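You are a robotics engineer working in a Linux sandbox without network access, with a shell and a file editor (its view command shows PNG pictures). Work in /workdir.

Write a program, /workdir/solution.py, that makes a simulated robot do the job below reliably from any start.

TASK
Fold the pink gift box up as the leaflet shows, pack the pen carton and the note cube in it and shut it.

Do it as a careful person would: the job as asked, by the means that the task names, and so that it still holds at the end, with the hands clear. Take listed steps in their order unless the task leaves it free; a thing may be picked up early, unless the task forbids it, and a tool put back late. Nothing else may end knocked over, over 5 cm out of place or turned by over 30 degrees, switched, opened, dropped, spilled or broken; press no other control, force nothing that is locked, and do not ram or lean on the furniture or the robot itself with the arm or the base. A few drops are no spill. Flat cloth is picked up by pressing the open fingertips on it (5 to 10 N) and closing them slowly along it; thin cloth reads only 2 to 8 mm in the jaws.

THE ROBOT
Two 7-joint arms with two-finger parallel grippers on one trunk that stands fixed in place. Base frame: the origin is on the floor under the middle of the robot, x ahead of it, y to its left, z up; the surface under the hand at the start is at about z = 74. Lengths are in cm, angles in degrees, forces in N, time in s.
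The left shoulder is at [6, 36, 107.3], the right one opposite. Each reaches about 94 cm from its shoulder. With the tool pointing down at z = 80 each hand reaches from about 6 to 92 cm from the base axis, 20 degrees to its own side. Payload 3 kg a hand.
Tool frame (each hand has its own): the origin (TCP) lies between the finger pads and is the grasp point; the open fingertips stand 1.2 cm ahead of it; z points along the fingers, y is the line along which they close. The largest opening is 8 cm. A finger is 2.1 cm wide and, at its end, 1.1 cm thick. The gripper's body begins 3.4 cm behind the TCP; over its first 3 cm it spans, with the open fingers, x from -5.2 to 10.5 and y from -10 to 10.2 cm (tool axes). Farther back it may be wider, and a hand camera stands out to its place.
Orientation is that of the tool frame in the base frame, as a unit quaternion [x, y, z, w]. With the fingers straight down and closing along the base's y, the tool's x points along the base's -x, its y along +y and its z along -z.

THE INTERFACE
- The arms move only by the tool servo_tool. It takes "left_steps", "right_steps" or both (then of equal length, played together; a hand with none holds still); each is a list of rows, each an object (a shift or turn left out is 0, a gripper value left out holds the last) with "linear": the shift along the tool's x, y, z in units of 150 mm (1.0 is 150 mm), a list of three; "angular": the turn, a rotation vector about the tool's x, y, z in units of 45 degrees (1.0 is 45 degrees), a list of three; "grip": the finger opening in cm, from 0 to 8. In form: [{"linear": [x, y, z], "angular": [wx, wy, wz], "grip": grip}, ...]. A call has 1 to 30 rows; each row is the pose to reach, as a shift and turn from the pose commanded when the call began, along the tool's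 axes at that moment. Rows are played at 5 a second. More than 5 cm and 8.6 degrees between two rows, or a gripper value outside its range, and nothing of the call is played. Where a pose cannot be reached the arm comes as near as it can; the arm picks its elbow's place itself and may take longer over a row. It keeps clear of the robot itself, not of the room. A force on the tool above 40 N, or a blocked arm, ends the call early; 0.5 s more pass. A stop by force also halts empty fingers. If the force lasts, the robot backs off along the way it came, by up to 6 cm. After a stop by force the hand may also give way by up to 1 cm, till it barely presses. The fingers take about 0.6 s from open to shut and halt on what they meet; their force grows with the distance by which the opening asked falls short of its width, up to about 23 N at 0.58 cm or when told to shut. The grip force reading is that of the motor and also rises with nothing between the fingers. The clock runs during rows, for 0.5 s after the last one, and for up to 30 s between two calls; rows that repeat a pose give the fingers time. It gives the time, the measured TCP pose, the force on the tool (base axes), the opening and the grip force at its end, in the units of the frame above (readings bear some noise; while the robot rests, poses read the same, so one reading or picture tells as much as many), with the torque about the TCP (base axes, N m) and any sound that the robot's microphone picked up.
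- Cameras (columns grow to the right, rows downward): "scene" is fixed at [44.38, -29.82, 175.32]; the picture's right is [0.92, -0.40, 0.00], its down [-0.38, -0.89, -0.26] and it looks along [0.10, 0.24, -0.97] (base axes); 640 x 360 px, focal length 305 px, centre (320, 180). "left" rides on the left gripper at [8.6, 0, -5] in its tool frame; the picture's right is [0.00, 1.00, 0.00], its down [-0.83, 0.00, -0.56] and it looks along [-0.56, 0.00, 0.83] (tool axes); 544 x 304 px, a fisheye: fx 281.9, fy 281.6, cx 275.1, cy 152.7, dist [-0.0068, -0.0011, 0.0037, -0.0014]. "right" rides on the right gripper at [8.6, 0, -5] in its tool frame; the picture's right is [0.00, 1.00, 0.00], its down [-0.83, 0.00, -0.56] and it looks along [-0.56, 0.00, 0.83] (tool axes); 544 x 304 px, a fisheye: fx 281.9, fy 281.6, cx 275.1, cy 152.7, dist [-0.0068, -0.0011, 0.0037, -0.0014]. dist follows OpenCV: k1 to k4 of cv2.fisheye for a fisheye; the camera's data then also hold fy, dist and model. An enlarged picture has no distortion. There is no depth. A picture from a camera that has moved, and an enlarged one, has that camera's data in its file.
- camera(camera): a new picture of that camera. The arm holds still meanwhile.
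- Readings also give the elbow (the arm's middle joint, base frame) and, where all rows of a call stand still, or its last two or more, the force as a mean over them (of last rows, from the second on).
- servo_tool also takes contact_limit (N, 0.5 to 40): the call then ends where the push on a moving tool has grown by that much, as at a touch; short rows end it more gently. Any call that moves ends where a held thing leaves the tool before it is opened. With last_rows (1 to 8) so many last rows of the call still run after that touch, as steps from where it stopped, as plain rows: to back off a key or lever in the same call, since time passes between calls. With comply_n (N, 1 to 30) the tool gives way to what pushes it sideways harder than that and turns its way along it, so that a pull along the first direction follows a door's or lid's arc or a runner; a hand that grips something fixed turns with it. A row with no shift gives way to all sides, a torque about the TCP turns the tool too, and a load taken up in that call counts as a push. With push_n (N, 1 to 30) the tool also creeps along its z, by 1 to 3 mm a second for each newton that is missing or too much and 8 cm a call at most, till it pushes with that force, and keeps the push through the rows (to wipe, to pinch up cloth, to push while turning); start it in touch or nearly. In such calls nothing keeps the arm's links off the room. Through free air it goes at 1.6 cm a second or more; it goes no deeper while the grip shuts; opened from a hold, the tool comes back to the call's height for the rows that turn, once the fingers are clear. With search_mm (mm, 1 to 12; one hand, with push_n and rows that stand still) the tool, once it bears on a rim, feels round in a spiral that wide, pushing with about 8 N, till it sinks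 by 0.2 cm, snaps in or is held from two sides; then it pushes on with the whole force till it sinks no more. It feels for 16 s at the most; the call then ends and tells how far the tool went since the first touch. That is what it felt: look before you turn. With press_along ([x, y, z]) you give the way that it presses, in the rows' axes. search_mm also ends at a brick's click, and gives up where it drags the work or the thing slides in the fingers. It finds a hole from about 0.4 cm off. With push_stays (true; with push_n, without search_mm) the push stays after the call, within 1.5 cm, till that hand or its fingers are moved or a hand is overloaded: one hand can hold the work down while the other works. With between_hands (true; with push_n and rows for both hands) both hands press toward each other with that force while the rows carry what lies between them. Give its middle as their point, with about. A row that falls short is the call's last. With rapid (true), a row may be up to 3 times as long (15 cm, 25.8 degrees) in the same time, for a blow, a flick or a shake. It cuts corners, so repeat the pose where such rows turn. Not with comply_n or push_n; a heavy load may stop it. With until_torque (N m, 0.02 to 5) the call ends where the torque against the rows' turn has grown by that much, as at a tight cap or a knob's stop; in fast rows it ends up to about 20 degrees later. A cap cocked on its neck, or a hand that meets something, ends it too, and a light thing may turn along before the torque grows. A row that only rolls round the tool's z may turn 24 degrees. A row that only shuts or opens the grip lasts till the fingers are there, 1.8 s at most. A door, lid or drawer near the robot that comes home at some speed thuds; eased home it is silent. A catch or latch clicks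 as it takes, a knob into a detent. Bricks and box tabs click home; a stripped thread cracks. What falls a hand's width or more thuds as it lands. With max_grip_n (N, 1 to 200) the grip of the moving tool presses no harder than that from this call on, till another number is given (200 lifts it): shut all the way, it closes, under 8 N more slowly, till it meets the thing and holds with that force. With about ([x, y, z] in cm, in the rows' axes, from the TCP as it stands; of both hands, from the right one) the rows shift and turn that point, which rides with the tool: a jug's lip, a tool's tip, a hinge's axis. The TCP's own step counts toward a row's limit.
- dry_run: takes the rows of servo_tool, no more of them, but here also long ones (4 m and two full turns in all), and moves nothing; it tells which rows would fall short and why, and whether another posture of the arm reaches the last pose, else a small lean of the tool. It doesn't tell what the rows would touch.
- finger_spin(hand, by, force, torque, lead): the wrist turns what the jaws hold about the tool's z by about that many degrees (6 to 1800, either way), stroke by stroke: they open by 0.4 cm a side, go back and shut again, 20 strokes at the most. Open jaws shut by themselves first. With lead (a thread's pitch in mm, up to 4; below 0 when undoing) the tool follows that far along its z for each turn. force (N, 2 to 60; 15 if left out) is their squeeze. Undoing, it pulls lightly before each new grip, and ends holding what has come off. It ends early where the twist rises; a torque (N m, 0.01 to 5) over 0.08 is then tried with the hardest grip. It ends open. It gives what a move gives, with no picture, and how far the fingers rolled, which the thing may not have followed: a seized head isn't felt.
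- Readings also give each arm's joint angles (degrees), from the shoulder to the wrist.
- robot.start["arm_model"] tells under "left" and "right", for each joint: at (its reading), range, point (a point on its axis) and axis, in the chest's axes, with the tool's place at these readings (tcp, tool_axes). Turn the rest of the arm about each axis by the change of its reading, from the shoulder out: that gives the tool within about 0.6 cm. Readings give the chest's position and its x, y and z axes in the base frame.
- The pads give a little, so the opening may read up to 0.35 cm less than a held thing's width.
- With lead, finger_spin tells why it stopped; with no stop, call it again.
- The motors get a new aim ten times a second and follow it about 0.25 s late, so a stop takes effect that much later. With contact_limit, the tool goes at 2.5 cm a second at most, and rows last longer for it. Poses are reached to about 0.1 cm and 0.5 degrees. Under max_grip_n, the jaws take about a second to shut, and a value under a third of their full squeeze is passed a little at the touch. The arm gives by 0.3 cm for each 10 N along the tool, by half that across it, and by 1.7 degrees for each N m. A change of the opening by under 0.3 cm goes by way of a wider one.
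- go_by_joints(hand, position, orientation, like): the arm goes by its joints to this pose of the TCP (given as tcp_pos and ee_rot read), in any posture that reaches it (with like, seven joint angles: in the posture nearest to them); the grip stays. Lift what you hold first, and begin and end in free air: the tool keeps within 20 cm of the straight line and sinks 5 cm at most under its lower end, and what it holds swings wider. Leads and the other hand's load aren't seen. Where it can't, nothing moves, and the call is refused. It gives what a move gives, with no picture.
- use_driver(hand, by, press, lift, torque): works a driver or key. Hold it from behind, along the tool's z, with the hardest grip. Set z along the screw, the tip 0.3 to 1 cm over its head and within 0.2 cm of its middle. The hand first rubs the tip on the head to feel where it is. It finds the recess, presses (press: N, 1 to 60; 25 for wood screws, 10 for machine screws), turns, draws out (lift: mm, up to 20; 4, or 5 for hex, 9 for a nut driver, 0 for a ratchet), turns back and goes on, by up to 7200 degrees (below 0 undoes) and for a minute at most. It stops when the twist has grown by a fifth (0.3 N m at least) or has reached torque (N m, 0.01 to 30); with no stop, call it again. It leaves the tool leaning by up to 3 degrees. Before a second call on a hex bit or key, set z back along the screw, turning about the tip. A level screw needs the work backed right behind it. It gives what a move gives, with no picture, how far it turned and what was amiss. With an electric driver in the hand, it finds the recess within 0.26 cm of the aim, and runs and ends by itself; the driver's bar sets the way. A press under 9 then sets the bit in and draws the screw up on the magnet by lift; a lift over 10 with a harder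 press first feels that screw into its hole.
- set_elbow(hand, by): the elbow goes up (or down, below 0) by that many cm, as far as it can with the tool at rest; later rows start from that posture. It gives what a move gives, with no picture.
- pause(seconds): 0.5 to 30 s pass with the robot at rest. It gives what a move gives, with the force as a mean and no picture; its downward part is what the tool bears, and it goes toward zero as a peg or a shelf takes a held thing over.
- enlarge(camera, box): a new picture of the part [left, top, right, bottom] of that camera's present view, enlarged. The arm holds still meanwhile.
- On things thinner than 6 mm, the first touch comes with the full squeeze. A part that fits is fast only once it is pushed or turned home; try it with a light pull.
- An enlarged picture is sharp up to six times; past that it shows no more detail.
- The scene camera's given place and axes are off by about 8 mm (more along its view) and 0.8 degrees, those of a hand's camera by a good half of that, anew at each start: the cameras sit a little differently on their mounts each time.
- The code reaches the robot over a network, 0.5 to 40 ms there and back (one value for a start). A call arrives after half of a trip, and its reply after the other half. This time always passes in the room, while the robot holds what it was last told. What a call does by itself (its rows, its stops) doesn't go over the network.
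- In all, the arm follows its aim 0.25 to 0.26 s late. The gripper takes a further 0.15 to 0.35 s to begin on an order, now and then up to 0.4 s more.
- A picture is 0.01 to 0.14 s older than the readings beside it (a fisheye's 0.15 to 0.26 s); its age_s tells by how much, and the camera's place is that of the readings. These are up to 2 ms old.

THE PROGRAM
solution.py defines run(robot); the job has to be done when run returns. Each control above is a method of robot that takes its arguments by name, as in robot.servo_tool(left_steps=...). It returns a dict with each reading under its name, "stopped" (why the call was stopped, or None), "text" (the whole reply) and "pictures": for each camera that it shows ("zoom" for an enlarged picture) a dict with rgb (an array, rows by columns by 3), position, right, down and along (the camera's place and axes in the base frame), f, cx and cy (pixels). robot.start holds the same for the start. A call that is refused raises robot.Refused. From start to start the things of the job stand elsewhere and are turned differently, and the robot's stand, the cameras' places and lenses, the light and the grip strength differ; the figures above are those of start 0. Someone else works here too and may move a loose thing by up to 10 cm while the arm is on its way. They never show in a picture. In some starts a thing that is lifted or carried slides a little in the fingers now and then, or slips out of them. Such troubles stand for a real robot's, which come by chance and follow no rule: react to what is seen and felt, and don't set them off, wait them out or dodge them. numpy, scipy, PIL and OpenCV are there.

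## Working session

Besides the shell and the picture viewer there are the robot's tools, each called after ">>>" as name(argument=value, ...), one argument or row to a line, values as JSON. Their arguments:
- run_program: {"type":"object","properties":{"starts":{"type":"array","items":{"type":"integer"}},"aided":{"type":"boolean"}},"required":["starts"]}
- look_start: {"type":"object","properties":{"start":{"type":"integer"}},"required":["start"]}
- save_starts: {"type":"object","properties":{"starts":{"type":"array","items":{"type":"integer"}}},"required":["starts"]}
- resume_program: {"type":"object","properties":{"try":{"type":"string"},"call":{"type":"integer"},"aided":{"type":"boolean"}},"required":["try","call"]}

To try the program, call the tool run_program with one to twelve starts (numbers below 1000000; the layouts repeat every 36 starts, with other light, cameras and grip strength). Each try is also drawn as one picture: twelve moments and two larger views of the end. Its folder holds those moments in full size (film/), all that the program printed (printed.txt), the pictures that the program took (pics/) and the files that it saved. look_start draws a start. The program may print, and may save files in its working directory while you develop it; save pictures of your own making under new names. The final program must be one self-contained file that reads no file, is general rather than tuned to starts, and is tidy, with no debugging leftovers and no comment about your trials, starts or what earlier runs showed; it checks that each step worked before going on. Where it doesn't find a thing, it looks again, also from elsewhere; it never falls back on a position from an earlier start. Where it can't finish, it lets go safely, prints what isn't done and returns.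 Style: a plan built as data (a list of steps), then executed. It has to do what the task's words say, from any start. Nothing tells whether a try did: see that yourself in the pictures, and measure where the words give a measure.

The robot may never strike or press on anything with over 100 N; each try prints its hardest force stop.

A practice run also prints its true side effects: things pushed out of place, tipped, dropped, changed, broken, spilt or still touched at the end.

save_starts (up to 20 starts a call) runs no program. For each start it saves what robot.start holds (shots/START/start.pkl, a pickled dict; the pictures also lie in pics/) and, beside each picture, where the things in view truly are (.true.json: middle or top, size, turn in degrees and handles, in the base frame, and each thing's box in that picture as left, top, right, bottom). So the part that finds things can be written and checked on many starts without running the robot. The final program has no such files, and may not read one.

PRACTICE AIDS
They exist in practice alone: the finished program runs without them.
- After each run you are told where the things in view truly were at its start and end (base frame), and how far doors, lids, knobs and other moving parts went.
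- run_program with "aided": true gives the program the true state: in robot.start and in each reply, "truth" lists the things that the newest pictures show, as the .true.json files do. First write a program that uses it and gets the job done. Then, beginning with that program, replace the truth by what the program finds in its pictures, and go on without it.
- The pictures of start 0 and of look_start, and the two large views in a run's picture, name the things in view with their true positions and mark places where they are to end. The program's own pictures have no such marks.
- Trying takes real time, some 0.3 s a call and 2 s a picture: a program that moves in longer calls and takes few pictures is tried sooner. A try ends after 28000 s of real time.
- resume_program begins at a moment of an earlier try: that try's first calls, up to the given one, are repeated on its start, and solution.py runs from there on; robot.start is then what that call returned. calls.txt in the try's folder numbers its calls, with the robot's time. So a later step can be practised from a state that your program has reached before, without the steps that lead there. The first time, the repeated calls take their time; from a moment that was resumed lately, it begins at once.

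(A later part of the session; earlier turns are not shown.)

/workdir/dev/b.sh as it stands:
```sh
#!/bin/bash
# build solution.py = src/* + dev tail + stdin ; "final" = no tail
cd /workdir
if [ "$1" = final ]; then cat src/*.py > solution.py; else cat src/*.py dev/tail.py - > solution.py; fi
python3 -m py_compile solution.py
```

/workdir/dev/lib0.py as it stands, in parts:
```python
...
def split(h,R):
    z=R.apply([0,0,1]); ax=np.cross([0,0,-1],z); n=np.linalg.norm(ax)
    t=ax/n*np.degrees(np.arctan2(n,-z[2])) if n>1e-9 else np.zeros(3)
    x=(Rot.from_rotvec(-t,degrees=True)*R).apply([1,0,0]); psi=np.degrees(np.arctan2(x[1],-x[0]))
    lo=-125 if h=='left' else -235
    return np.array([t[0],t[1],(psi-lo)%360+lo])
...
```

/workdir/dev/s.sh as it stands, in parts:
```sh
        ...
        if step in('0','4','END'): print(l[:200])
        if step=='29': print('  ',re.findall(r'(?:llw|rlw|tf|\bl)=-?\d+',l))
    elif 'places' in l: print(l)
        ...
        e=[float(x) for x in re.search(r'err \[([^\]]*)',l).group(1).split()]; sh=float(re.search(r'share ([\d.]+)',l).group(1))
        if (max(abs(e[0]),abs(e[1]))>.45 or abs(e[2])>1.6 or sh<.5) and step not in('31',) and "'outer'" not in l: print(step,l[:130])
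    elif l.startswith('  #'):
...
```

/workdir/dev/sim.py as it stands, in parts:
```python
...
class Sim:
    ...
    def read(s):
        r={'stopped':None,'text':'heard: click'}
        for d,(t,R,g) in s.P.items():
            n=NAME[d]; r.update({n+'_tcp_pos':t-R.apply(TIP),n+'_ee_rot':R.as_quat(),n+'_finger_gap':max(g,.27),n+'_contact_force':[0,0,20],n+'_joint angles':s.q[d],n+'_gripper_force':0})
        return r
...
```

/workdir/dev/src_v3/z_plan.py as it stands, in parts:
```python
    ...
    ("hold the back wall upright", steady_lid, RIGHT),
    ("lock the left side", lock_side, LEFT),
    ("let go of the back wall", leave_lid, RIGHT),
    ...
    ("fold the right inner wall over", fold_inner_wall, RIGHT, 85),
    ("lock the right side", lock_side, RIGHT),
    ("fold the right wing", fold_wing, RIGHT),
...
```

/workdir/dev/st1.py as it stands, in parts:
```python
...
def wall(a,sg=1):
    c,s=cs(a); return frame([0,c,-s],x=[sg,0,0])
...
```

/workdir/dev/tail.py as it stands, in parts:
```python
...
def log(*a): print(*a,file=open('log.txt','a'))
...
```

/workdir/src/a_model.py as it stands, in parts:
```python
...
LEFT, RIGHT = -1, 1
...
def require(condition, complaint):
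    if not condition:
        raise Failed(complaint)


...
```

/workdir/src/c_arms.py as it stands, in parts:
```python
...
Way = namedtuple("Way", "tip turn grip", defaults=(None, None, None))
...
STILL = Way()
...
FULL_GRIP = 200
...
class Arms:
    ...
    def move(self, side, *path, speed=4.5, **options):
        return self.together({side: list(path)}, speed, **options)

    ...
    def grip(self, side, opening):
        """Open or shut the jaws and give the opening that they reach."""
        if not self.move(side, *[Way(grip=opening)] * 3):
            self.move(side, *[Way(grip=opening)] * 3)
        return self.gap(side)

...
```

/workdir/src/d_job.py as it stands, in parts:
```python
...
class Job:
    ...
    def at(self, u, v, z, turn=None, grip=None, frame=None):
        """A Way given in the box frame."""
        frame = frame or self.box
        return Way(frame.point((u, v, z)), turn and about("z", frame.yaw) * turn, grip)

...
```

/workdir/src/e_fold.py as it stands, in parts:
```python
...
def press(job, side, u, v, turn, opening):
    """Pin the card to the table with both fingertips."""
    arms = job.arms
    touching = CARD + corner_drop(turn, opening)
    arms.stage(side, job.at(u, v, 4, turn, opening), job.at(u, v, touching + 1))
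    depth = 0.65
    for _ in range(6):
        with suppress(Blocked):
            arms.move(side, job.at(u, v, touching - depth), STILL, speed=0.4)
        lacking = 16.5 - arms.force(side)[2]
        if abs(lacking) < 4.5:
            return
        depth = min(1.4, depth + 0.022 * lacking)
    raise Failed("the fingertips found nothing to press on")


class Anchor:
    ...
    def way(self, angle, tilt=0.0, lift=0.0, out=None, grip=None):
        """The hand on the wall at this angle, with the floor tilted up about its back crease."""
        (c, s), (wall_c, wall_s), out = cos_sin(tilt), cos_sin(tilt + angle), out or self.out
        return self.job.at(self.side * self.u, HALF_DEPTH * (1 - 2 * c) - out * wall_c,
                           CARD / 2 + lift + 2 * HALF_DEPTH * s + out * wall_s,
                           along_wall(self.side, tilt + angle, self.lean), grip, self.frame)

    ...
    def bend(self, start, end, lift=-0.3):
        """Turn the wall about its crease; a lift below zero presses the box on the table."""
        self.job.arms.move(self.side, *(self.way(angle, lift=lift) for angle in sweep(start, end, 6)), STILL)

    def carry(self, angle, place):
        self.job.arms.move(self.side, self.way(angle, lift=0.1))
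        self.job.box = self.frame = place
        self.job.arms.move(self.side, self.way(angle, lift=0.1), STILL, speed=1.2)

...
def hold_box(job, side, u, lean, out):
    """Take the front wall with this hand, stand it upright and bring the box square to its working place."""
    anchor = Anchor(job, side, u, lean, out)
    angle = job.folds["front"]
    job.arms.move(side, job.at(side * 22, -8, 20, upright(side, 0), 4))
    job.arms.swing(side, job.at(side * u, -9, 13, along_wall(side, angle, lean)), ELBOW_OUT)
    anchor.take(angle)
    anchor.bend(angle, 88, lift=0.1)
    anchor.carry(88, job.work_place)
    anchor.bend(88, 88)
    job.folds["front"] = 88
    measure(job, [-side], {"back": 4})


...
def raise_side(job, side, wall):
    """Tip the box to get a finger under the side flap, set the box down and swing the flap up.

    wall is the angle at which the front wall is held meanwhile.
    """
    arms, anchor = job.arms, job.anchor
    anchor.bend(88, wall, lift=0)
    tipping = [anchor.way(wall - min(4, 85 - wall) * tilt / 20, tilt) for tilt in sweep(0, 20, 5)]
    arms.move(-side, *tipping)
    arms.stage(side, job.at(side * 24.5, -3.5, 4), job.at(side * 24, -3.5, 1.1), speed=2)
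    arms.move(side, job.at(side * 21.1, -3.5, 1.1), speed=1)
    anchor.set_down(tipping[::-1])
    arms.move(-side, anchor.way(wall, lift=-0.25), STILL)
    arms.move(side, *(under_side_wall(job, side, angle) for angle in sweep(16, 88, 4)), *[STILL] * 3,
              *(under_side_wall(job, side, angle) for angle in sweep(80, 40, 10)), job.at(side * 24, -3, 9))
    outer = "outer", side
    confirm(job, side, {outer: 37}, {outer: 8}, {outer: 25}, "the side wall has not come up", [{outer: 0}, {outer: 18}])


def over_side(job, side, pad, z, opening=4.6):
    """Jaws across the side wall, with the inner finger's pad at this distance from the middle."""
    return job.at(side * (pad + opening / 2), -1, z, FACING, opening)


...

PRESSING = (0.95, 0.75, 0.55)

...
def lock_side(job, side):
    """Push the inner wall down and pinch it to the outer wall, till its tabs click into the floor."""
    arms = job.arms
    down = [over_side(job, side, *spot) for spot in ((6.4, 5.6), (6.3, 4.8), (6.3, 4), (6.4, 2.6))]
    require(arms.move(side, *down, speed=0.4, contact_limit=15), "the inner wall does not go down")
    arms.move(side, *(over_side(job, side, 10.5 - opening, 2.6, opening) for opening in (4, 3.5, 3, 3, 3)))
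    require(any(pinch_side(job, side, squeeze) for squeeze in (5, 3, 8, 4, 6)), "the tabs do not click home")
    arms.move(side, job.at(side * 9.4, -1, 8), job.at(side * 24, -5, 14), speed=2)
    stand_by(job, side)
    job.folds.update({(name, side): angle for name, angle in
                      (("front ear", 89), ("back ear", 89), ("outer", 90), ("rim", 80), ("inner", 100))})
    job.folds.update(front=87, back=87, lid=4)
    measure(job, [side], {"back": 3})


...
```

```bash
cd /workdir; for d in runs/104_*; do echo $d; cut -c1-150 $d/p.txt | sed 's/ clicks/ c/'; done;  grep -h "^!" runs/104_start23/log.txt | grep -v click | cut -c1-230
```

```text
runs/104_start23
start      low 85.2 lwt 48.9 liw 36.7 tab u 4.30 z 7.01 | fw 86.4 bw 91.0 l 4.2 | z 6.84 F [-1 0 1] g 4.62 c 0
down       low 88.3 lwt 97.7 liw 38.8 tab u 5.35 z 1.63 | fw 86.2 bw 91.4 l 2.6 | z 2.61 F [1 1 2] g 4.67 c 0
low        low 89.2 lwt 98.2 liw 56.5 tab u 6.78 z 0.53 | fw 86.2 bw 91.4 l 2.6 | z 1.61 F [1 1 3] g 2.97 c 0
pinch      low 90.0 lwt 69.5 liw 110.6 tab u 9.21 z 0.28 | fw 86.1 bw 91.6 l 4.6 | z 1.64 F [0 1 3] g 0.84 c 0
press1.2   low 90.0 lwt 69.6 liw 110.4 tab u 9.20 z 0.28 | fw 86.1 bw 91.6 l 4.4 | z 1.41 F [2 0 5] g 0.9 c 0
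press0.95  low 90.0 lwt 69.6 liw 110.4 tab u 9.20 z 0.28 | fw 86.1 bw 91.6 l 4.5 | z 1.34 F [0 -2 10] g 0.92 c 0
ease7.3    low 90.0 lwt 69.6 liw 110.4 tab u 9.20 z 0.28 | fw 86.1 bw 91.5 l 1.5 | z 1.32 F [1 -2 10] g 0.91 c 0
press      low 90.0 lwt 69.6 liw 110.4 tab u 9.20 z 0.28 | fw 86.1 bw 91.5 l 1.5 | z 1.31 F [1 -1 9] g 0.91 c 0
ease8.0    low 90.0 lwt 69.6 liw 110.4 tab u 9.20 z 0.28 | fw 86.1 bw 91.5 l 1.5 | z 1.30 F [1 -3 11] g 0.91 c 0
press      low 90.0 lwt 69.6 liw 110.4 tab u 9.20 z 0.28 | fw 86.1 bw 91.5 l 1.5 | z 1.29 F [1 0 8] g 0.95 c 0
open1.3    low 89.5 lwt 71.0 liw 103.1 tab u 8.62 z 0.31 | fw 85.9 bw 89.4 l 1.4 | z 1.17 F [0 2 12] g 1.41 c 0
open1.6    low 89.4 lwt 71.2 liw 102.9 tab u 8.62 z 0.31 | fw 85.9 bw 89.4 l 1.5 | z 1.36 F [0 1 2] g 1.62 c 0
open2      low 89.4 lwt 71.3 liw 102.7 tab u 8.61 z 0.31 | fw 85.9 bw 89.4 l 1.5 | z 1.35 F [1 -1 4] g 2.0 c 0
open3      low 89.4 lwt 71.4 liw 102.4 tab u 8.59 z 0.31 | fw 85.8 bw 89.4 l 1.5 | z 1.36 F [0 -1 3] g 2.98 c 0
low        low 88.3 lwt 75.8 liw 84.9 tab u 7.34 z 0.60 | fw 85.8 bw 89.2 l 1.4 | z 1.37 F [0 0 2] g 2.98 c 0
pinch      low 90.0 lwt 74.5 liw 105.7 tab u 9.20 z 0.23 | fw 85.7 bw 88.8 l 2.7 | z 1.39 F [1 -1 2] g 0.88 c 0
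press1.2   low 89.7 lwt 80.2 liw 100.2 tab u 9.21 z 0.17 | fw 85.7 bw 88.9 l 2.4 | z 1.29 F [1 -3 5] g 0.96 c 1
runs/104_start50
start      low 88.7 lwt 46.2 liw 37.2 tab u 3.93 z 6.89 | fw 85.9 bw 89.4 l 4.7 | z 6.79 F [1 0 3] g 4.63 c 0
down       low 88.6 lwt 97.4 liw 38.4 tab u 5.30 z 1.66 | fw 85.8 bw 89.4 l 4.3 | z 2.68 F [0 0 2] g 4.64 c 0
low        low 90.0 lwt 98.7 liw 54.5 tab u 6.64 z 0.55 | fw 86.1 bw 89.5 l 4.5 | z 1.52 F [0 1 1] g 2.99 c 0
pinch      low 90.0 lwt 70.6 liw 109.5 tab u 9.21 z 0.27 | fw 85.8 bw 90.1 l 4.3 | z 1.61 F [-1 -4 10] g 0.87 c 0
press1.2   low 89.7 lwt 80.4 liw 100.0 tab u 9.21 z 0.17 | fw 85.8 bw 90.1 l 4.3 | z 1.48 F [1 -2 8] g 0.94 c 1
runs/104_start59
start      low 86.9 lwt 48.7 liw 36.0 tab u 4.11 z 6.93 | fw 84.4 bw 89.8 l 5.5 | z 6.82 F [1 0 3] g 4.65 c 0
down       low 89.9 lwt 92.6 liw 41.7 tab u 5.16 z 1.72 | fw 84.8 bw 89.7 l 5.1 | z 2.69 F [1 1 2] g 4.64 c 0
low        low 90.0 lwt 98.2 liw 54.6 tab u 6.61 z 0.57 | fw 85.8 bw 90.4 l 5.2 | z 1.64 F [0 -1 2] g 2.98 c 0
pinch      low 90.0 lwt 70.5 liw 109.6 tab u 9.21 z 0.27 | fw 85.4 bw 90.8 l 5.4 | z 1.64 F [0 0 6] g 0.87 c 0
press1.2   low 89.7 lwt 80.1 liw 100.3 tab u 9.21 z 0.17 | fw 85.3 bw 90.8 l 5.3 | z 1.47 F [2 0 6] g 0.93 c 1
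runs/104_start78
start      low 85.7 lwt 48.3 liw 35.8 tab u 4.27 z 7.11 | fw 86.6 bw 89.2 l 4.7 | z 6.95 F [0 0 2] g 4.63 c 0
down       low 89.7 lwt 98.2 liw 36.7 tab u 5.21 z 1.63 | fw 86.5 bw 88.7 l 4.3 | z 2.67 F [1 0 2] g 4.64 c 0
low        low 90.1 lwt 98.9 liw 53.4 tab u 6.56 z 0.58 | fw 86.5 bw 89.0 l 4.6 | z 1.77 F [0 1 3] g 2.96 c 0
pinch      low 90.0 lwt 70.9 liw 109.3 tab u 9.22 z 0.27 | fw 86.3 bw 89.9 l 4.4 | z 1.81 F [1 1 7] g 0.86 c 0
press1.2   low 89.7 lwt 80.5 liw 99.8 tab u 9.20 z 0.16 | fw 86.2 bw 89.9 l 4.4 | z 1.68 F [2 0 10] g 0.93 c 1
runs/104_start86
start      low 88.0 lwt 48.8 liw 33.1 tab u 4.02 z 7.09 | fw 85.6 bw 89.5 l 5.2 | z 6.92 F [0 -1 2] g 4.63 c 0
down       low 88.9 lwt 97.3 liw 36.9 tab u 5.18 z 1.75 | fw 85.8 bw 89.0 l 4.7 | z 2.66 F [0 0 1] g 4.63 c 0
low        low 89.7 lwt 98.6 liw 54.6 tab u 6.64 z 0.57 | fw 86.1 bw 88.1 l 4.7 | z 1.56 F [0 0 2] g 3.02 c 0
pinch      low 90.0 lwt 70.2 liw 109.9 tab u 9.21 z 0.28 | fw 85.7 bw 88.7 l 5.5 | z 1.66 F [-2 1 5] g 0.88 c 0
press1.2   low 89.7 lwt 80.4 liw 100.0 tab u 9.21 z 0.17 | fw 85.7 bw 88.7 l 5.5 | z 1.51 F [-1 2 6] g 0.93 c 1
runs/104_start93
start      low 86.3 lwt 48.9 liw 37.0 tab u 4.16 z 6.87 | fw 85.6 bw 91.0 l 3.4 | z 6.78 F [1 -1 2] g 4.55 c 0
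down       low 88.5 lwt 96.6 liw 35.3 tab u 5.04 z 1.96 | fw 85.7 bw 91.0 l 1.7 | z 2.65 F [1 0 1] g 4.55 c 0
low        low 90.0 lwt 98.6 liw 53.9 tab u 6.58 z 0.58 | fw 86.0 bw 91.4 l 2.0 | z 1.59 F [-1 0 3] g 3.05 c 0
pinch      low 90.0 lwt 70.0 liw 110.1 tab u 9.21 z 0.28 | fw 85.9 bw 91.3 l 2.3 | z 1.58 F [-2 -1 3] g 0.87 c 0
press1.2   low 89.7 lwt 80.5 liw 99.9 tab u 9.21 z 0.16 | fw 85.9 bw 91.4 l 2.2 | z 1.47 F [1 -2 7] g 0.94 c 1
runs/104_start94
start      low 85.4 lwt 48.6 liw 37.5 tab u 4.27 z 6.94 | fw 82.6 bw 90.5 l 4.7 | z 6.80 F [-1 0 2] g 4.63 c 0
down       low 87.9 lwt 85.9 liw 51.1 tab u 5.40 z 1.77 | fw 83.5 bw 89.7 l 4.7 | z 2.60 F [1 0 2] g 4.63 c 0
low        low 89.7 lwt 96.8 liw 56.8 tab u 6.68 z 0.57 | fw 85.7 bw 89.6 l 4.7 | z 1.58 F [-1 -1 3] g 3.0 c 0
pinch      low 89.9 lwt 71.1 liw 109.0 tab u 9.21 z 0.27 | fw 84.2 bw 90.1 l 4.8 | z 1.62 F [2 0 4] g 0.89 c 0
press1.2   low 89.7 lwt 80.3 liw 100.1 tab u 9.21 z 0.17 | fw 84.0 bw 90.2 l 4.7 | z 1.39 F [0 -1 7] g 0.94 c 1
! #148 l(-9.3,-0.8,1.3) F[0 0 4] g2.2 J[ 45  33 -14 125  20  24  15] stopped in row 3 (left hand): the force on the tool passed its limit at 40 N (the readings are from after the stop); the commanded pose is now the mea box(55.0, 
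```

```bash
cd /workdir; python3 - <<'P'
s=open('src/e_fold.py').read()
a=s.index('PRESSING = '); b=s.index('    arms.move(side, job.at(side * 9.4, -1, 8)')
s=s[:a]+'''def push_inner_wall_down(job, side):
    """Press the inner wall down to the floor with the inner finger, and draw it toward the outer wall."""
    arms = job.arms
    down = [over_side(job, side, *spot) for spot in ((6.4, 5.6), (6.3, 4.8), (6.3, 4), (6.4, 2.6))]
    require(arms.move(side, *down, speed=0.4, contact_limit=15), "the inner wall does not go down")
    arms.move(side, *(over_side(job, side, 10.5 - opening, 2.6, opening) for opening in (4, 3.5, 3, 3, 3)))


def ease_off_lid(job, side):
    """Let the back wall lean out a little, for when it is pushed right in it keeps the side wall's top up."""
    job.arms.move(side, job.at(side * 6.5, 8, 20), STILL, speed=0.5)


def pinch_side(job, side, squeeze, height):
    """Pinch the double wall low, then draw the inner wall down with a light grip. Tells whether the tabs clicked."""
    arms, clicks = job.arms, job.arms.clicks
    arms.move(side, over_side(job, side, 7.4, 1.5, 3), speed=0.4)
    arms.move(side, *[job.at(side * 9.3, -1, 1.5, grip=0)] * 10, max_grip_n=FULL_GRIP)
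    arms.move(side, *[Way(grip=0)] * 3, job.at(side * 9.4, -1, height), STILL, speed=0.15, max_grip_n=squeeze)
    arms.move(side, *[Way(grip=3)] * 5, max_grip_n=FULL_GRIP)
    return arms.clicks > clicks


def lock_side(job, side):
    """Pinch the side till its tabs click into the floor."""
    arms, pinches = job.arms, ((5, 0.95), (5, 0.95), (3, 0.8), (8, 0.95), (4, 0.7), (6, 0.8))
    require(any(pinch_side(job, side, *pinch) for pinch in pinches), "the tabs do not click home")
'''+s[b:]
open('src/e_fold.py','w').write(s)
s=open('src/z_plan.py').read()
s=s.replace('''    ("lock the left side", lock_side, LEFT),''','''    ("push the left inner wall down", push_inner_wall_down, LEFT),
    ("ease off the back wall", ease_off_lid, RIGHT),
    ("lock the left side", lock_side, LEFT),''').replace('''    ("lock the right side", lock_side, RIGHT),''','''    ("push the right inner wall down", push_inner_wall_down, RIGHT),
    ("lock the right side", lock_side, RIGHT),''')
open('src/z_plan.py','w').write(s)
P
sed -i "s/step=='29'/step=='32'/; s/not in('31',)/not in('34',)/" dev/s.sh
grep -h "^!" runs/09[5-9]*/log.txt runs/10*/log.txt 2>/dev/null | grep -c "passed its limit"; for d in runs/099* runs/10[0-4]*; do python3 - $d <<'P'
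import sys,re
d=sys.argv[1]; step=''
try: L=open(d+'/log.txt').read().split('\n')
except: sys.exit()
for i,l in enumerate(L):
    if l.startswith('== '): step=l.split()[1]
    if 'passed its limit' in l: print(d[5:],step,re.sub(r'J\[[^]]*\]','',l)[:75])
P
done
```

```text
12
099_start77 9 ! #132 r(7.1,-6.0,2.5) g0.25  stopped in row 2 (right hand): the force on t
099_start80 7 ! #92 [lF[0 -2 4]] r(18.5,1.0,0.55) g7.03  stopped in row 4 (right hand): t
099_start82 9 ! #127 r(7.0,-5.8,2.6) g0.26  stopped in row 2 (right hand): the force on t
100_start73 29 ! #314 l(-0.6,-2.1,2.0) g0.0  stopped in row 5 (left hand): the force on th
100_start86 11 ! #122 l(-23.9,-3.2,0.7) g0.0  stopped in row 5 (left hand): the force on t
100_start87 29 ! #313 l(1.0,-2.2,2.0) g0.18  stopped in row 8 (left hand): the force on th
101_start78 22 ! #234 r(9.6,-1.0,1.9) F[0 -1 2] g0.86  stopped in row 4 (left hand): the f
102_start78 9 ! #127 r(6.9,-6.0,2.6) g0.21  stopped in row 2 (right hand): the force on t
102_start86 11 ! #122 l(-23.9,-3.3,0.8) g0.01  stopped in row 5 (left hand): the force on 
104_start23 14 ! #148 l(-9.3,-0.8,1.3) F[0 0 4] g2.2  stopped in row 3 (left hand): the fo
```

```bash
cd /workdir; for x in 102_start86:11 102_start78:9 099_start82:9 101_start78:22; do d=runs/${x%:*}; n=${x#*:}; echo $x; awk "/^== $n /,/^== $((n+1)) /" $d/log.txt | cut -c1-170 | head -16; done; grep -A6 "^== 11 " runs/10[12]*/log.txt | grep "l(-2[34]\.[0-9],-3\.[0-9],[01]" | cut -c1-70
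```

```text
102_start86:11
== 11 raise the left side after call 119 t=268.8 box(50.4, 0.0, -90.0, 0) bw=77 fw=88 lfe=68 rbe=-1 rfe=-1
  #120 r(7.2,-6.4,2.6) g0.28 box(50.6, 0.0, -90.0, 1) fw=72 lbe=64
  #121 r(7.1,-5.3,6.6) g0.28 box(50.7, 0.0, -90.0, 20) bw=74 fw=69
! #122 l(-23.9,-3.3,0.8) g0.01 J[ -2  27   5 140  80  44  18] stopped in row 5 (left hand): the force on the tool passed its limit at 40 N (the readings are from after th
  #123 l(-24.0,-3.5,1.1) g0.01 
  #124 l(-21.1,-3.5,1.2) g0.02 
  #125 r(6.8,-6.4,2.4) F[1 1 3] g0.28 box(50.6, 0.2, -91.0, 0) fw=73 liw=5 low=9 lwt=5
  #126 r(6.9,-6.5,2.4) F[0 1 8] g0.28 box(50.6, 0.2, -90.0, 0) 
  #127 l(-24.0,-3.0,9.2) g0.01 [rF[0 0 8]] bw=68 liw=1 low=38 lwt=1
    fit_box [50.7 0.4 -89.2] err [0.3 0.1 0.8] share 0.62 {('outer', -1): 39}
    fit_box [50.2 0.8 -88.9] err [-0.2 0.5 1.1] share 0.20 {('outer', -1): 7}
    fit_box [50.7 0.4 -89.2] err [0.3 0.1 0.8] share 0.62 {('outer', -1): 39}
== 12 fold the left inner wall over after call 128 t=286.1 box(50.4, 0.3, -90.0, 0) bw=68 fw=72 lbe=64 lfe=68 liw=1 low=38 lwt=1 rbe=-1 rfe=-1 row=1
102_start78:9
== 9 hold the box with the right hand after call 117 t=247.3 box(46.9, 4.4, -90.0, 0) lbe=-1 lfe=-1 llw=1 rbe=-1 rfe=-1
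  #118 r(22.0,-8.0,20.0) g3.99 
  #119 r(7.0,-9.0,13.0) g3.99 
  #120 r(7.0,-7.0,7.8) g3.99 
    fit_box [47 4.5 -90.2] err [0.1 0.1 -0.2] share 0.94 {}
  #122 r(7.0,-6.2,2.6) g3.99 
  #123 r(7.0,-6.2,2.6) g0.21 
  #124 r(7.0,-6.0,2.8) g0.21 box(47.0, 4.3, -90.0, 1) bw=77 fw=87
  #125 r(7.0,-6.0,2.8) g0.21 
  #126 r(7.0,-6.0,2.7) g0.21 box(55.0, 4.4, -90.0, 1) 
! #127 r(6.9,-6.0,2.6) g0.21 J[-19  47  47 127 -63  24 -14] stopped in row 2 (right hand): the force on the tool passed its limit at 40 N (the readings are from after the
  #128 r(6.9,-6.0,2.6) F[-2 -2 11] g0.21 
    fit_box [55.1 4.5 -90.3] err [0.1 0.1 -0.3] share 0.64 {'back': 74}
== 10 fold the left ears in after call 129 t=268.9 box(55.0, 4.4, -90.0, 0) bw=76 fw=88 lbe=-1 lfe=-1 l=1 rbe=-1 rfe=-1
099_start82:9
== 9 hold the box with the right hand after call 117 t=245.5 box(46.7, 0.0, -91.0, 0) lbe=-1 lfe=-1 llw=1 rbe=-1 rfe=-1
  #118 r(21.9,-8.1,20.0) g4.02 
  #119 r(7.0,-9.0,13.0) g4.02 
  #120 r(7.0,-7.1,7.8) g4.02 
    fit_box [46.6 0.1 -90.6] err [-0.1 0.1 0.4] share 0.95 {}
  #122 r(6.9,-6.0,2.5) g4.02 
  #123 r(6.9,-6.0,2.5) g0.26 
  #124 r(7.0,-5.8,2.7) g0.26 box(46.8, -0.1, -91.0, 1) bw=77 fw=87
  #125 r(6.9,-5.8,2.7) g0.26 
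  #126 r(7.0,-5.8,2.8) g0.26 box(53.7, -0.2, -90.0, 1) 
! #127 r(7.0,-5.8,2.6) g0.26 J[-24  43  47 133 -64  20 -16] stopped in row 2 (right hand): the force on the tool passed its limit at 40 N (the readings are from after the
  #128 r(7.0,-5.9,2.5) F[1 1 7] g0.26 
    fit_box [53.6 0 -89.9] err [0 0.2 0.1] share 0.67 {'back': 74}
== 10 fold the left ears in after call 129 t=266.1 box(53.6, -0.2, -90.0, 0) bw=76 fw=88 lbe=-1 lfe=-1 l=4 rbe=-1 rfe=-1
101_start78:22
== 22 lock the right side after call 230 t=506.5 box(55.0, 4.4, -90.0, 0) fw=88 lbe=90 lfe=90 liw=98 low=90 lwt=81 rbe=89 rfe=89 riw=13 rlw=1 row=88 rwt=66
  #231 [lF[-2 -1 14]] r(8.8,-1.1,2.8) F[-3 -1 1] g4.67 riw=40 row=90 rwt=99
  #232 [lF[1 0 14]] r(9.0,-1.1,2.6) g3.01 riw=54
  #233 [lF[0 -1 13]] r(9.0,-1.1,1.6) F[-3 0 5] g3.01 riw=60
! #234 r(9.6,-1.0,1.9) F[0 -1 2] g0.86 J[ 36  34  -3 122   4  25  30] stopped in row 4 (left hand): the force on the tool passed its limit at 40 N (the readings are from 
  #235 r(9.5,-0.9,1.9) F[4 -2 9] g0.86 
  #236 r(9.3,-1.0,1.3) F[3 -4 8] g1.39 rwt=70
  #237 r(9.3,-0.9,1.4) g2.97 
  #238 r(9.0,-1.0,1.5) g2.97 bw=87
  #239 r(9.5,-1.0,1.4) F[3 0 0] g0.85 riw=110
  #240 r(9.3,-1.0,1.3) F[2 -2 8] g1.27 
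  #241 r(9.4,-1.0,1.4) g2.97 
  #242 r(8.9,-1.0,1.5) g2.97 
  #243 r(9.4,-0.9,1.5) F[3 0 0] g0.82 
  #244 r(9.3,-1.0,1.3) F[3 0 9] g1.21 riw=107
  #245 r(9.4,-0.9,1.4) g3.04 
runs/101_start23/log.txt-  #129 l(-24.0,-3.5,1.0) g0.02 
runs/101_start78/log.txt-  #139 l(-24.2,-3.6,1.2) g0.0 
runs/101_start86/log.txt-  #130 l(-24.0,-3.4,1.0) g0.01 
runs/101_start88/log.txt-  #139 l(-24.2,-3.4,1.0) g0.0 
runs/101_start89/log.txt-  #174 l(-23.8,-3.6,0.9) g0.02 box(55.5, -0.1
runs/101_start91/log.txt-  #137 l(-24.2,-3.4,0.9) g0.0 
runs/101_start92/log.txt-  #136 l(-24.0,-3.5,1.1) g0.0 lbe=60
runs/102_start23/log.txt-  #119 l(-24.0,-3.6,1.0) g0.01 
runs/102_start69/log.txt-  #139 l(-24.0,-3.6,1.0) g0.0 
runs/102_start78/log.txt-  #141 l(-24.0,-3.6,0.9) g0.0 
runs/102_start86/log.txt-! #122 l(-23.9,-3.3,0.8) g0.01 J[ -2  27   5 
runs/102_start86/log.txt-  #123 l(-24.0,-3.5,1.1) g0.01 
runs/102_start88/log.txt-  #138 l(-23.9,-3.6,1.2) g0.01 
runs/102_start89/log.txt-  #161 l(-24.1,-3.4,1.0) g0.0 
runs/102_start90/log.txt-  #141 l(-24.2,-3.7,1.2) g0.01 
runs/102_start93/log.txt-  #137 l(-24.1,-3.4,1.1) g0.03 
```

```bash
cd /workdir; python3 - <<'P'
s=open('src/e_fold.py').read()
def rep(a,b):
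    global s
    assert s.count(a)==1,a
    s=s.replace(a,b)
rep("arms.move(side, job.at(u, v, touching - depth), STILL, speed=0.4)","arms.move(side, job.at(u, v, touching - depth), STILL, speed=0.2)")
rep('''    def carry(self, angle, place):''','''    def bear_down(self, angle, depth):
        """Press the box gently on the table."""
        self.job.arms.move(self.side, self.way(angle, lift=-depth), STILL, speed=0.08)

    def carry(self, angle, place):''')
rep("    anchor.bend(88, 88)\n","    anchor.bear_down(88, 0.3)\n")
rep("    arms.move(-side, anchor.way(wall, lift=-0.25), STILL)\n","    anchor.bear_down(wall, 0.25)\n")
rep('''job.at(side * 24, -3.5, 1.1), speed=2)
    arms.move(side, job.at(side * 21.1, -3.5, 1.1), speed=1)''','''job.at(side * 24.5, -3.5, 1.7), speed=2)
    arms.move(side, job.at(side * 23.3, -3.5, 1.1), job.at(side * 21.1, -3.5, 1.1), speed=0.6)''')
open('src/e_fold.py','w').write(s)
P
echo "def run(robot): dev(robot,peek=False)" | dev/b.sh
```

```text
(no output)
```

>>> run_program(
  starts=[93,94,95,96,97,98,99,54,64,66],
  aided=true,
)

```text
start 93: the program ran to its end; ended at 722 s after 344 calls; force stops 0; side effects: none; picture: runs/105_start93/film.png
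truly, at the start (base frame, cm): pink gift box middle [50.6, 3.6, 74.1], turned -69.0 degrees; pen carton middle [63.2, 35.2, 74.8], turned 165.0 degrees; pink gift box inside top [51.0, 3.7, 74.3], turned -69.0 degrees; note cube middle [47.2, -28.3, 75.2], turned 113.0 degrees; pink gift box right front ear middle [46.9, -10.7, 74.1], turned to -0.0 degrees (shut 90.0, open 0.0); pink gift box right wall top middle [56.1, -11.1, 74.1], turned to 0.0 degrees (shut 90.0, open 0.0); pink gift box right inner wall middle [57.2, -13.9, 74.1], turned to 0.0 degrees (shut 90.0, open 0.0); pink gift box right outer wall middle [55.1, -8.2, 74.1], turned to -0.0 degrees (shut 90.0, open 0.0); pink gift box right back ear middle [62.8, -4.7, 74.1], turned to 0.0 degrees (shut 90.0, open 0.0); pink gift box front wall middle [42.5, 0.5, 74.1], turned to 0.0 degrees (shut 90.0, open 0.0); pink gift box back wall middle [58.7, 6.6, 74.1], turned to -0.0 degrees (shut 90.0, open 0.0); pink gift box left lid wing middle [63.0, 19.7, 74.1], turned to 0.0 degrees (shut 90.0, open 0.0); pink gift box left back ear middle [54.3, 17.9, 74.1], turned to 0.0 degrees (shut 90.0, open 0.0); pink gift box right lid wing middle [70.6, -0.3, 74.1], turned to 0.0 degrees (shut 90.0, open 0.0); pink gift box left inner wall middle [44.0, 21.1, 74.1], turned to 0.0 degrees (shut 90.0, open 0.0); pink gift box left wall top middle [45.1, 18.3, 74.1], turned to 0.0 degrees (shut 90.0, open 0.0)
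truly, at the end (base frame, cm): pink gift box left wall top middle [54.0, 9.4, 79.7], turned to 81.0 degrees (shut 90.0, open 0.0); pink gift box right wall top middle [53.9, -9.6, 79.7], turned to 80.1 degrees (shut 90.0, open 0.0); pink gift box left outer wall middle [54.0, 9.7, 76.9], turned to 89.6 degrees (shut 90.0, open 0.0); pink gift box right outer wall middle [53.9, -10.0, 76.9], turned to 89.6 degrees (shut 90.0, open 0.0); pink gift box left inner wall middle [54.0, 9.0, 77.1], turned to 98.2 degrees (shut 90.0, open 0.0); pink gift box right inner wall middle [53.9, -9.3, 77.1], turned to 99.0 degrees (shut 90.0, open 0.0); pink gift box right lid wing middle [53.9, -8.6, 77.4], turned to 95.2 degrees (shut 90.0, open 0.0); pink gift box lid middle [54.0, -0.1, 79.4], turned to 90.9 degrees (shut 90.0, open 0.0); header sign middle [58.5, -52.5, 78.8], turned 0.0 degrees; pink gift box front wall middle [48.0, -0.1, 76.9], turned to 89.0 degrees (shut 90.0, open 0.0); sign holder middle [58.5, -52.5, 75.0], turned -90.0 degrees; pink gift box back wall middle [59.8, -0.1, 76.9], turned to 91.4 degrees (shut 90.0, open 0.0); small bagged notepad middle [48.5, -64.0, 78.4], turned -90.0 degrees; square bagged notepad middle [56.5, -64.0, 79.6], turned -90.0 degrees; small bagged notepad middle [52.5, -64.0, 78.4], turned -90.0 degrees; square bagged notepad middle [60.5, -64.0, 79.6], turned -90.0 degrees
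truly, parts that move: pink gift box right front ear turns from 90 (shut) to 0 (open) degrees: -0 at the start, -7.2 to 140 on the way, 89.5 at the end; pink gift box right wall top turns from 90 (shut) to 0 (open) degrees: 0 at the start, -0.3 to 99.2 on the way, 80.1 at the end; pink gift box right inner wall turns from 90 (shut) to 0 (open) degrees: 0 at the start, 0 to 108.8 on the way, 99 at the end; pink gift box right outer wall turns from 90 (shut) to 0 (open) degrees: -0 at the start, -0 to 90.4 on the way, 89.6 at the end; pink gift box right back ear turns from 90 (shut) to 0 (open) degrees: 0 at the start, -4.9 to 137.4 on the way, 89.5 at the end; pink gift box front wall turns from 90 (shut) to 0 (open) degrees: 0 at the start, 0 to 139.7 on the way, 89 at the end; pink gift box back wall turns from 90 (shut) to 0 (open) degrees: -0 at the start, -0 to 137.8 on the way, 91.4 at the end; pink gift box left lid wing turns from 90 (shut) to 0 (open) degrees: 0 at the start, -0.4 to 172 on the way, 94.3 at the end

start 94: the program ran to its end; ended at 763 s after 351 calls; force stops 0; side effects: none; picture: runs/105_start94/film.png
truly, at the start (base frame, cm): pink gift box middle [59.1, -1.5, 74.1], turned -154.0 degrees; pen carton middle [45.5, 24.5, 74.8], turned 151.0 degrees; pink gift box inside top [59.3, -1.8, 74.3], turned -154.0 degrees; note cube middle [41.2, -33.7, 75.2], turned -138.0 degrees; pink gift box front wall middle [55.3, 6.3, 74.1], turned to 0.0 degrees (shut 90.0, open 0.0); pink gift box left front ear middle [66.2, 11.5, 74.1], turned to -0.0 degrees (shut 90.0, open 0.0); pink gift box right front ear middle [44.5, 0.9, 74.1], turned to -0.0 degrees (shut 90.0, open 0.0); pink gift box left outer wall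 middle [70.4, 4.1, 74.1], turned to -0.0 degrees (shut 90.0, open 0.0); pink gift box right lid wing middle [57.1, -21.7, 74.1], turned to 0.0 degrees (shut 90.0, open 0.0); pink gift box left wall top middle [73.2, 5.4, 74.1], turned to 0.0 degrees (shut 90.0, open 0.0); pink gift box left inner wall middle [75.9, 6.8, 74.1], turned to 0.0 degrees (shut 90.0, open 0.0); pink gift box tuck flap middle [70.2, -24.2, 74.1], turned to -0.0 degrees (shut 90.0, open 0.0); pink gift box right back ear middle [52.0, -14.4, 74.1], turned to 0.0 degrees (shut 90.0, open 0.0); pink gift box right outer wall middle [47.8, -7.0, 74.1], turned to -0.0 degrees (shut 90.0, open 0.0); pink gift box lid middle [66.6, -16.9, 74.1], turned to -0.0 degrees (shut 90.0, open 0.0); pink gift box right wall top middle [45.0, -8.4, 74.1], turned to 0.0 degrees (shut 90.0, open 0.0)
truly, at the end (base frame, cm): pink gift box right wall top middle [53.3, -9.2, 79.7], turned to 80.5 degrees (shut 90.0, open 0.0); pink gift box left wall top middle [52.9, 9.8, 79.7], turned to 80.9 degrees (shut 90.0, open 0.0); pink gift box right outer wall middle [53.4, -9.5, 76.9], turned to 89.6 degrees (shut 90.0, open 0.0); pink gift box left outer wall middle [52.9, 10.2, 76.9], turned to 89.6 degrees (shut 90.0, open 0.0); pink gift box right inner wall middle [53.3, -8.8, 77.1], turned to 98.6 degrees (shut 90.0, open 0.0); pink gift box left inner wall middle [52.9, 9.4, 77.1], turned to 98.3 degrees (shut 90.0, open 0.0); pink gift box right lid wing middle [53.4, -8.2, 77.4], turned to 95.2 degrees (shut 90.0, open 0.0); pink gift box lid middle [53.2, 0.3, 79.4], turned to 91.9 degrees (shut 90.0, open 0.0); pink gift box front wall middle [47.1, 0.2, 76.9], turned to 88.5 degrees (shut 90.0, open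 0.0); pink gift box tuck flap middle [47.5, 0.2, 76.8], turned to 87.5 degrees (shut 90.0, open 0.0); hook ticket middle [65.6, 50.0, 77.0], turned -90.0 degrees; pink gift box back wall middle [59.0, 0.5, 76.9], turned to 90.4 degrees (shut 90.0, open 0.0); crayon box middle [54.1, 58.5, 79.7], turned -84.0 degrees; hook ticket middle [69.2, 50.0, 77.0], turned -90.0 degrees; ticket holder middle [69.1, 50.0, 74.9], turned -90.0 degrees; hook ticket middle [72.8, 50.0, 77.0], turned -90.0 degrees
truly, parts that move: pink gift box front wall turns from 90 (shut) to 0 (open) degrees: 0 at the start, -0.1 to 137.5 on the way, 88.5 at the end; pink gift box left front ear turns from 90 (shut) to 0 (open) degrees: -0 at the start, -4.1 to 119.6 on the way, 89.5 at the end; pink gift box right front ear turns from 90 (shut) to 0 (open) degrees: -0 at the start, -4.1 to 130.2 on the way, 89.5 at the end; pink gift box left outer wall turns from 90 (shut) to 0 (open) degrees: -0 at the start, -0 to 90.1 on the way, 89.6 at the end; pink gift box right lid wing turns from 90 (shut) to 0 (open) degrees: 0 at the start, 0 to 172 on the way, 95.2 at the end; pink gift box left wall top turns from 90 (shut) to 0 (open) degrees: 0 at the start, -0.2 to 93.6 on the way, 80.9 at the end; pink gift box left inner wall turns from 90 (shut) to 0 (open) degrees: 0 at the start, 0 to 110.7 on the way, 98.3 at the end; pink gift box tuck flap turns from 90 (shut) to 0 (open) degrees: -0 at the start, -0.6 to 112.7 on the way, 87.5 at the end

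start 95: the program ran to its end; ended at 738 s after 341 calls; force stops 0; side effects: none; picture: runs/105_start95/film.png
truly, at the start (base frame, cm): pink gift box middle [50.6, -5.6, 74.1], turned -134.0 degrees; pen carton middle [64.1, 22.5, 74.8], turned -65.0 degrees; pink gift box inside top [50.9, -5.8, 74.3], turned -134.0 degrees; note cube middle [48.8, -41.4, 75.2], turned -161.0 degrees; pink gift box right lid wing middle [55.5, -25.3, 74.1], turned to 0.0 degrees (shut 90.0, open 0.0); pink gift box left inner wall middle [63.7, 7.8, 74.1], turned to 0.0 degrees (shut 90.0, open 0.0); pink gift box left wall top middle [61.5, 5.7, 74.1], turned to 0.0 degrees (shut 90.0, open 0.0); pink gift box tuck flap middle [68.7, -23.2, 74.1], turned to -0.0 degrees (shut 90.0, open 0.0); pink gift box left outer wall middle [59.4, 3.5, 74.1], turned to -0.0 degrees (shut 90.0, open 0.0); pink gift box left front ear middle [52.9, 9.1, 74.1], turned to -0.0 degrees (shut 90.0, open 0.0); pink gift box right back ear middle [48.2, -20.2, 74.1], turned to 0.0 degrees (shut 90.0, open 0.0); pink gift box lid middle [62.9, -17.5, 74.1], turned to -0.0 degrees (shut 90.0, open 0.0); pink gift box left back ear middle [65.1, -2.9, 74.1], turned to 0.0 degrees (shut 90.0, open 0.0); header sign middle [53.5, -62.5, 78.8], turned 0.0 degrees; pink gift box back wall middle [56.8, -11.6, 74.1], turned to -0.0 degrees (shut 90.0, open 0.0); sign holder middle [53.5, -62.5, 75.0], turned -90.0 degrees
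truly, at the end (base frame, cm): pink gift box left wall top middle [52.6, 9.6, 79.7], turned to 80.7 degrees (shut 90.0, open 0.0); pink gift box right wall top middle [52.6, -9.4, 79.7], turned to 81.6 degrees (shut 90.0, open 0.0); pink gift box left outer wall middle [52.6, 9.9, 76.9], turned to 89.6 degrees (shut 90.0, open 0.0); pink gift box left inner wall middle [52.6, 9.2, 77.1], turned to 98.4 degrees (shut 90.0, open 0.0); pink gift box right outer wall middle [52.6, -9.8, 76.9], turned to 89.5 degrees (shut 90.0, open 0.0); pink gift box right inner wall middle [52.6, -9.1, 77.0], turned to 97.6 degrees (shut 90.0, open 0.0); pink gift box right lid wing middle [52.7, -8.4, 77.4], turned to 95.7 degrees (shut 90.0, open 0.0); pink gift box lid middle [52.7, 0.1, 79.4], turned to 92.6 degrees (shut 90.0, open 0.0); pink gift box front wall middle [46.6, 0.1, 76.9], turned to 89.4 degrees (shut 90.0, open 0.0); pink gift box tuck flap middle [47.0, 0.1, 76.8], turned to 86.8 degrees (shut 90.0, open 0.0); hook ticket middle [65.6, 50.0, 77.0], turned -90.0 degrees; pink gift box back wall middle [58.5, 0.1, 76.9], turned to 89.7 degrees (shut 90.0, open 0.0); crayon box middle [54.1, 58.5, 79.7], turned -84.0 degrees; hook ticket middle [69.2, 50.0, 77.0], turned -90.0 degrees; ticket holder middle [69.1, 50.0, 74.9], turned -90.0 degrees; hook ticket middle [72.8, 50.0, 77.0], turned -90.0 degrees
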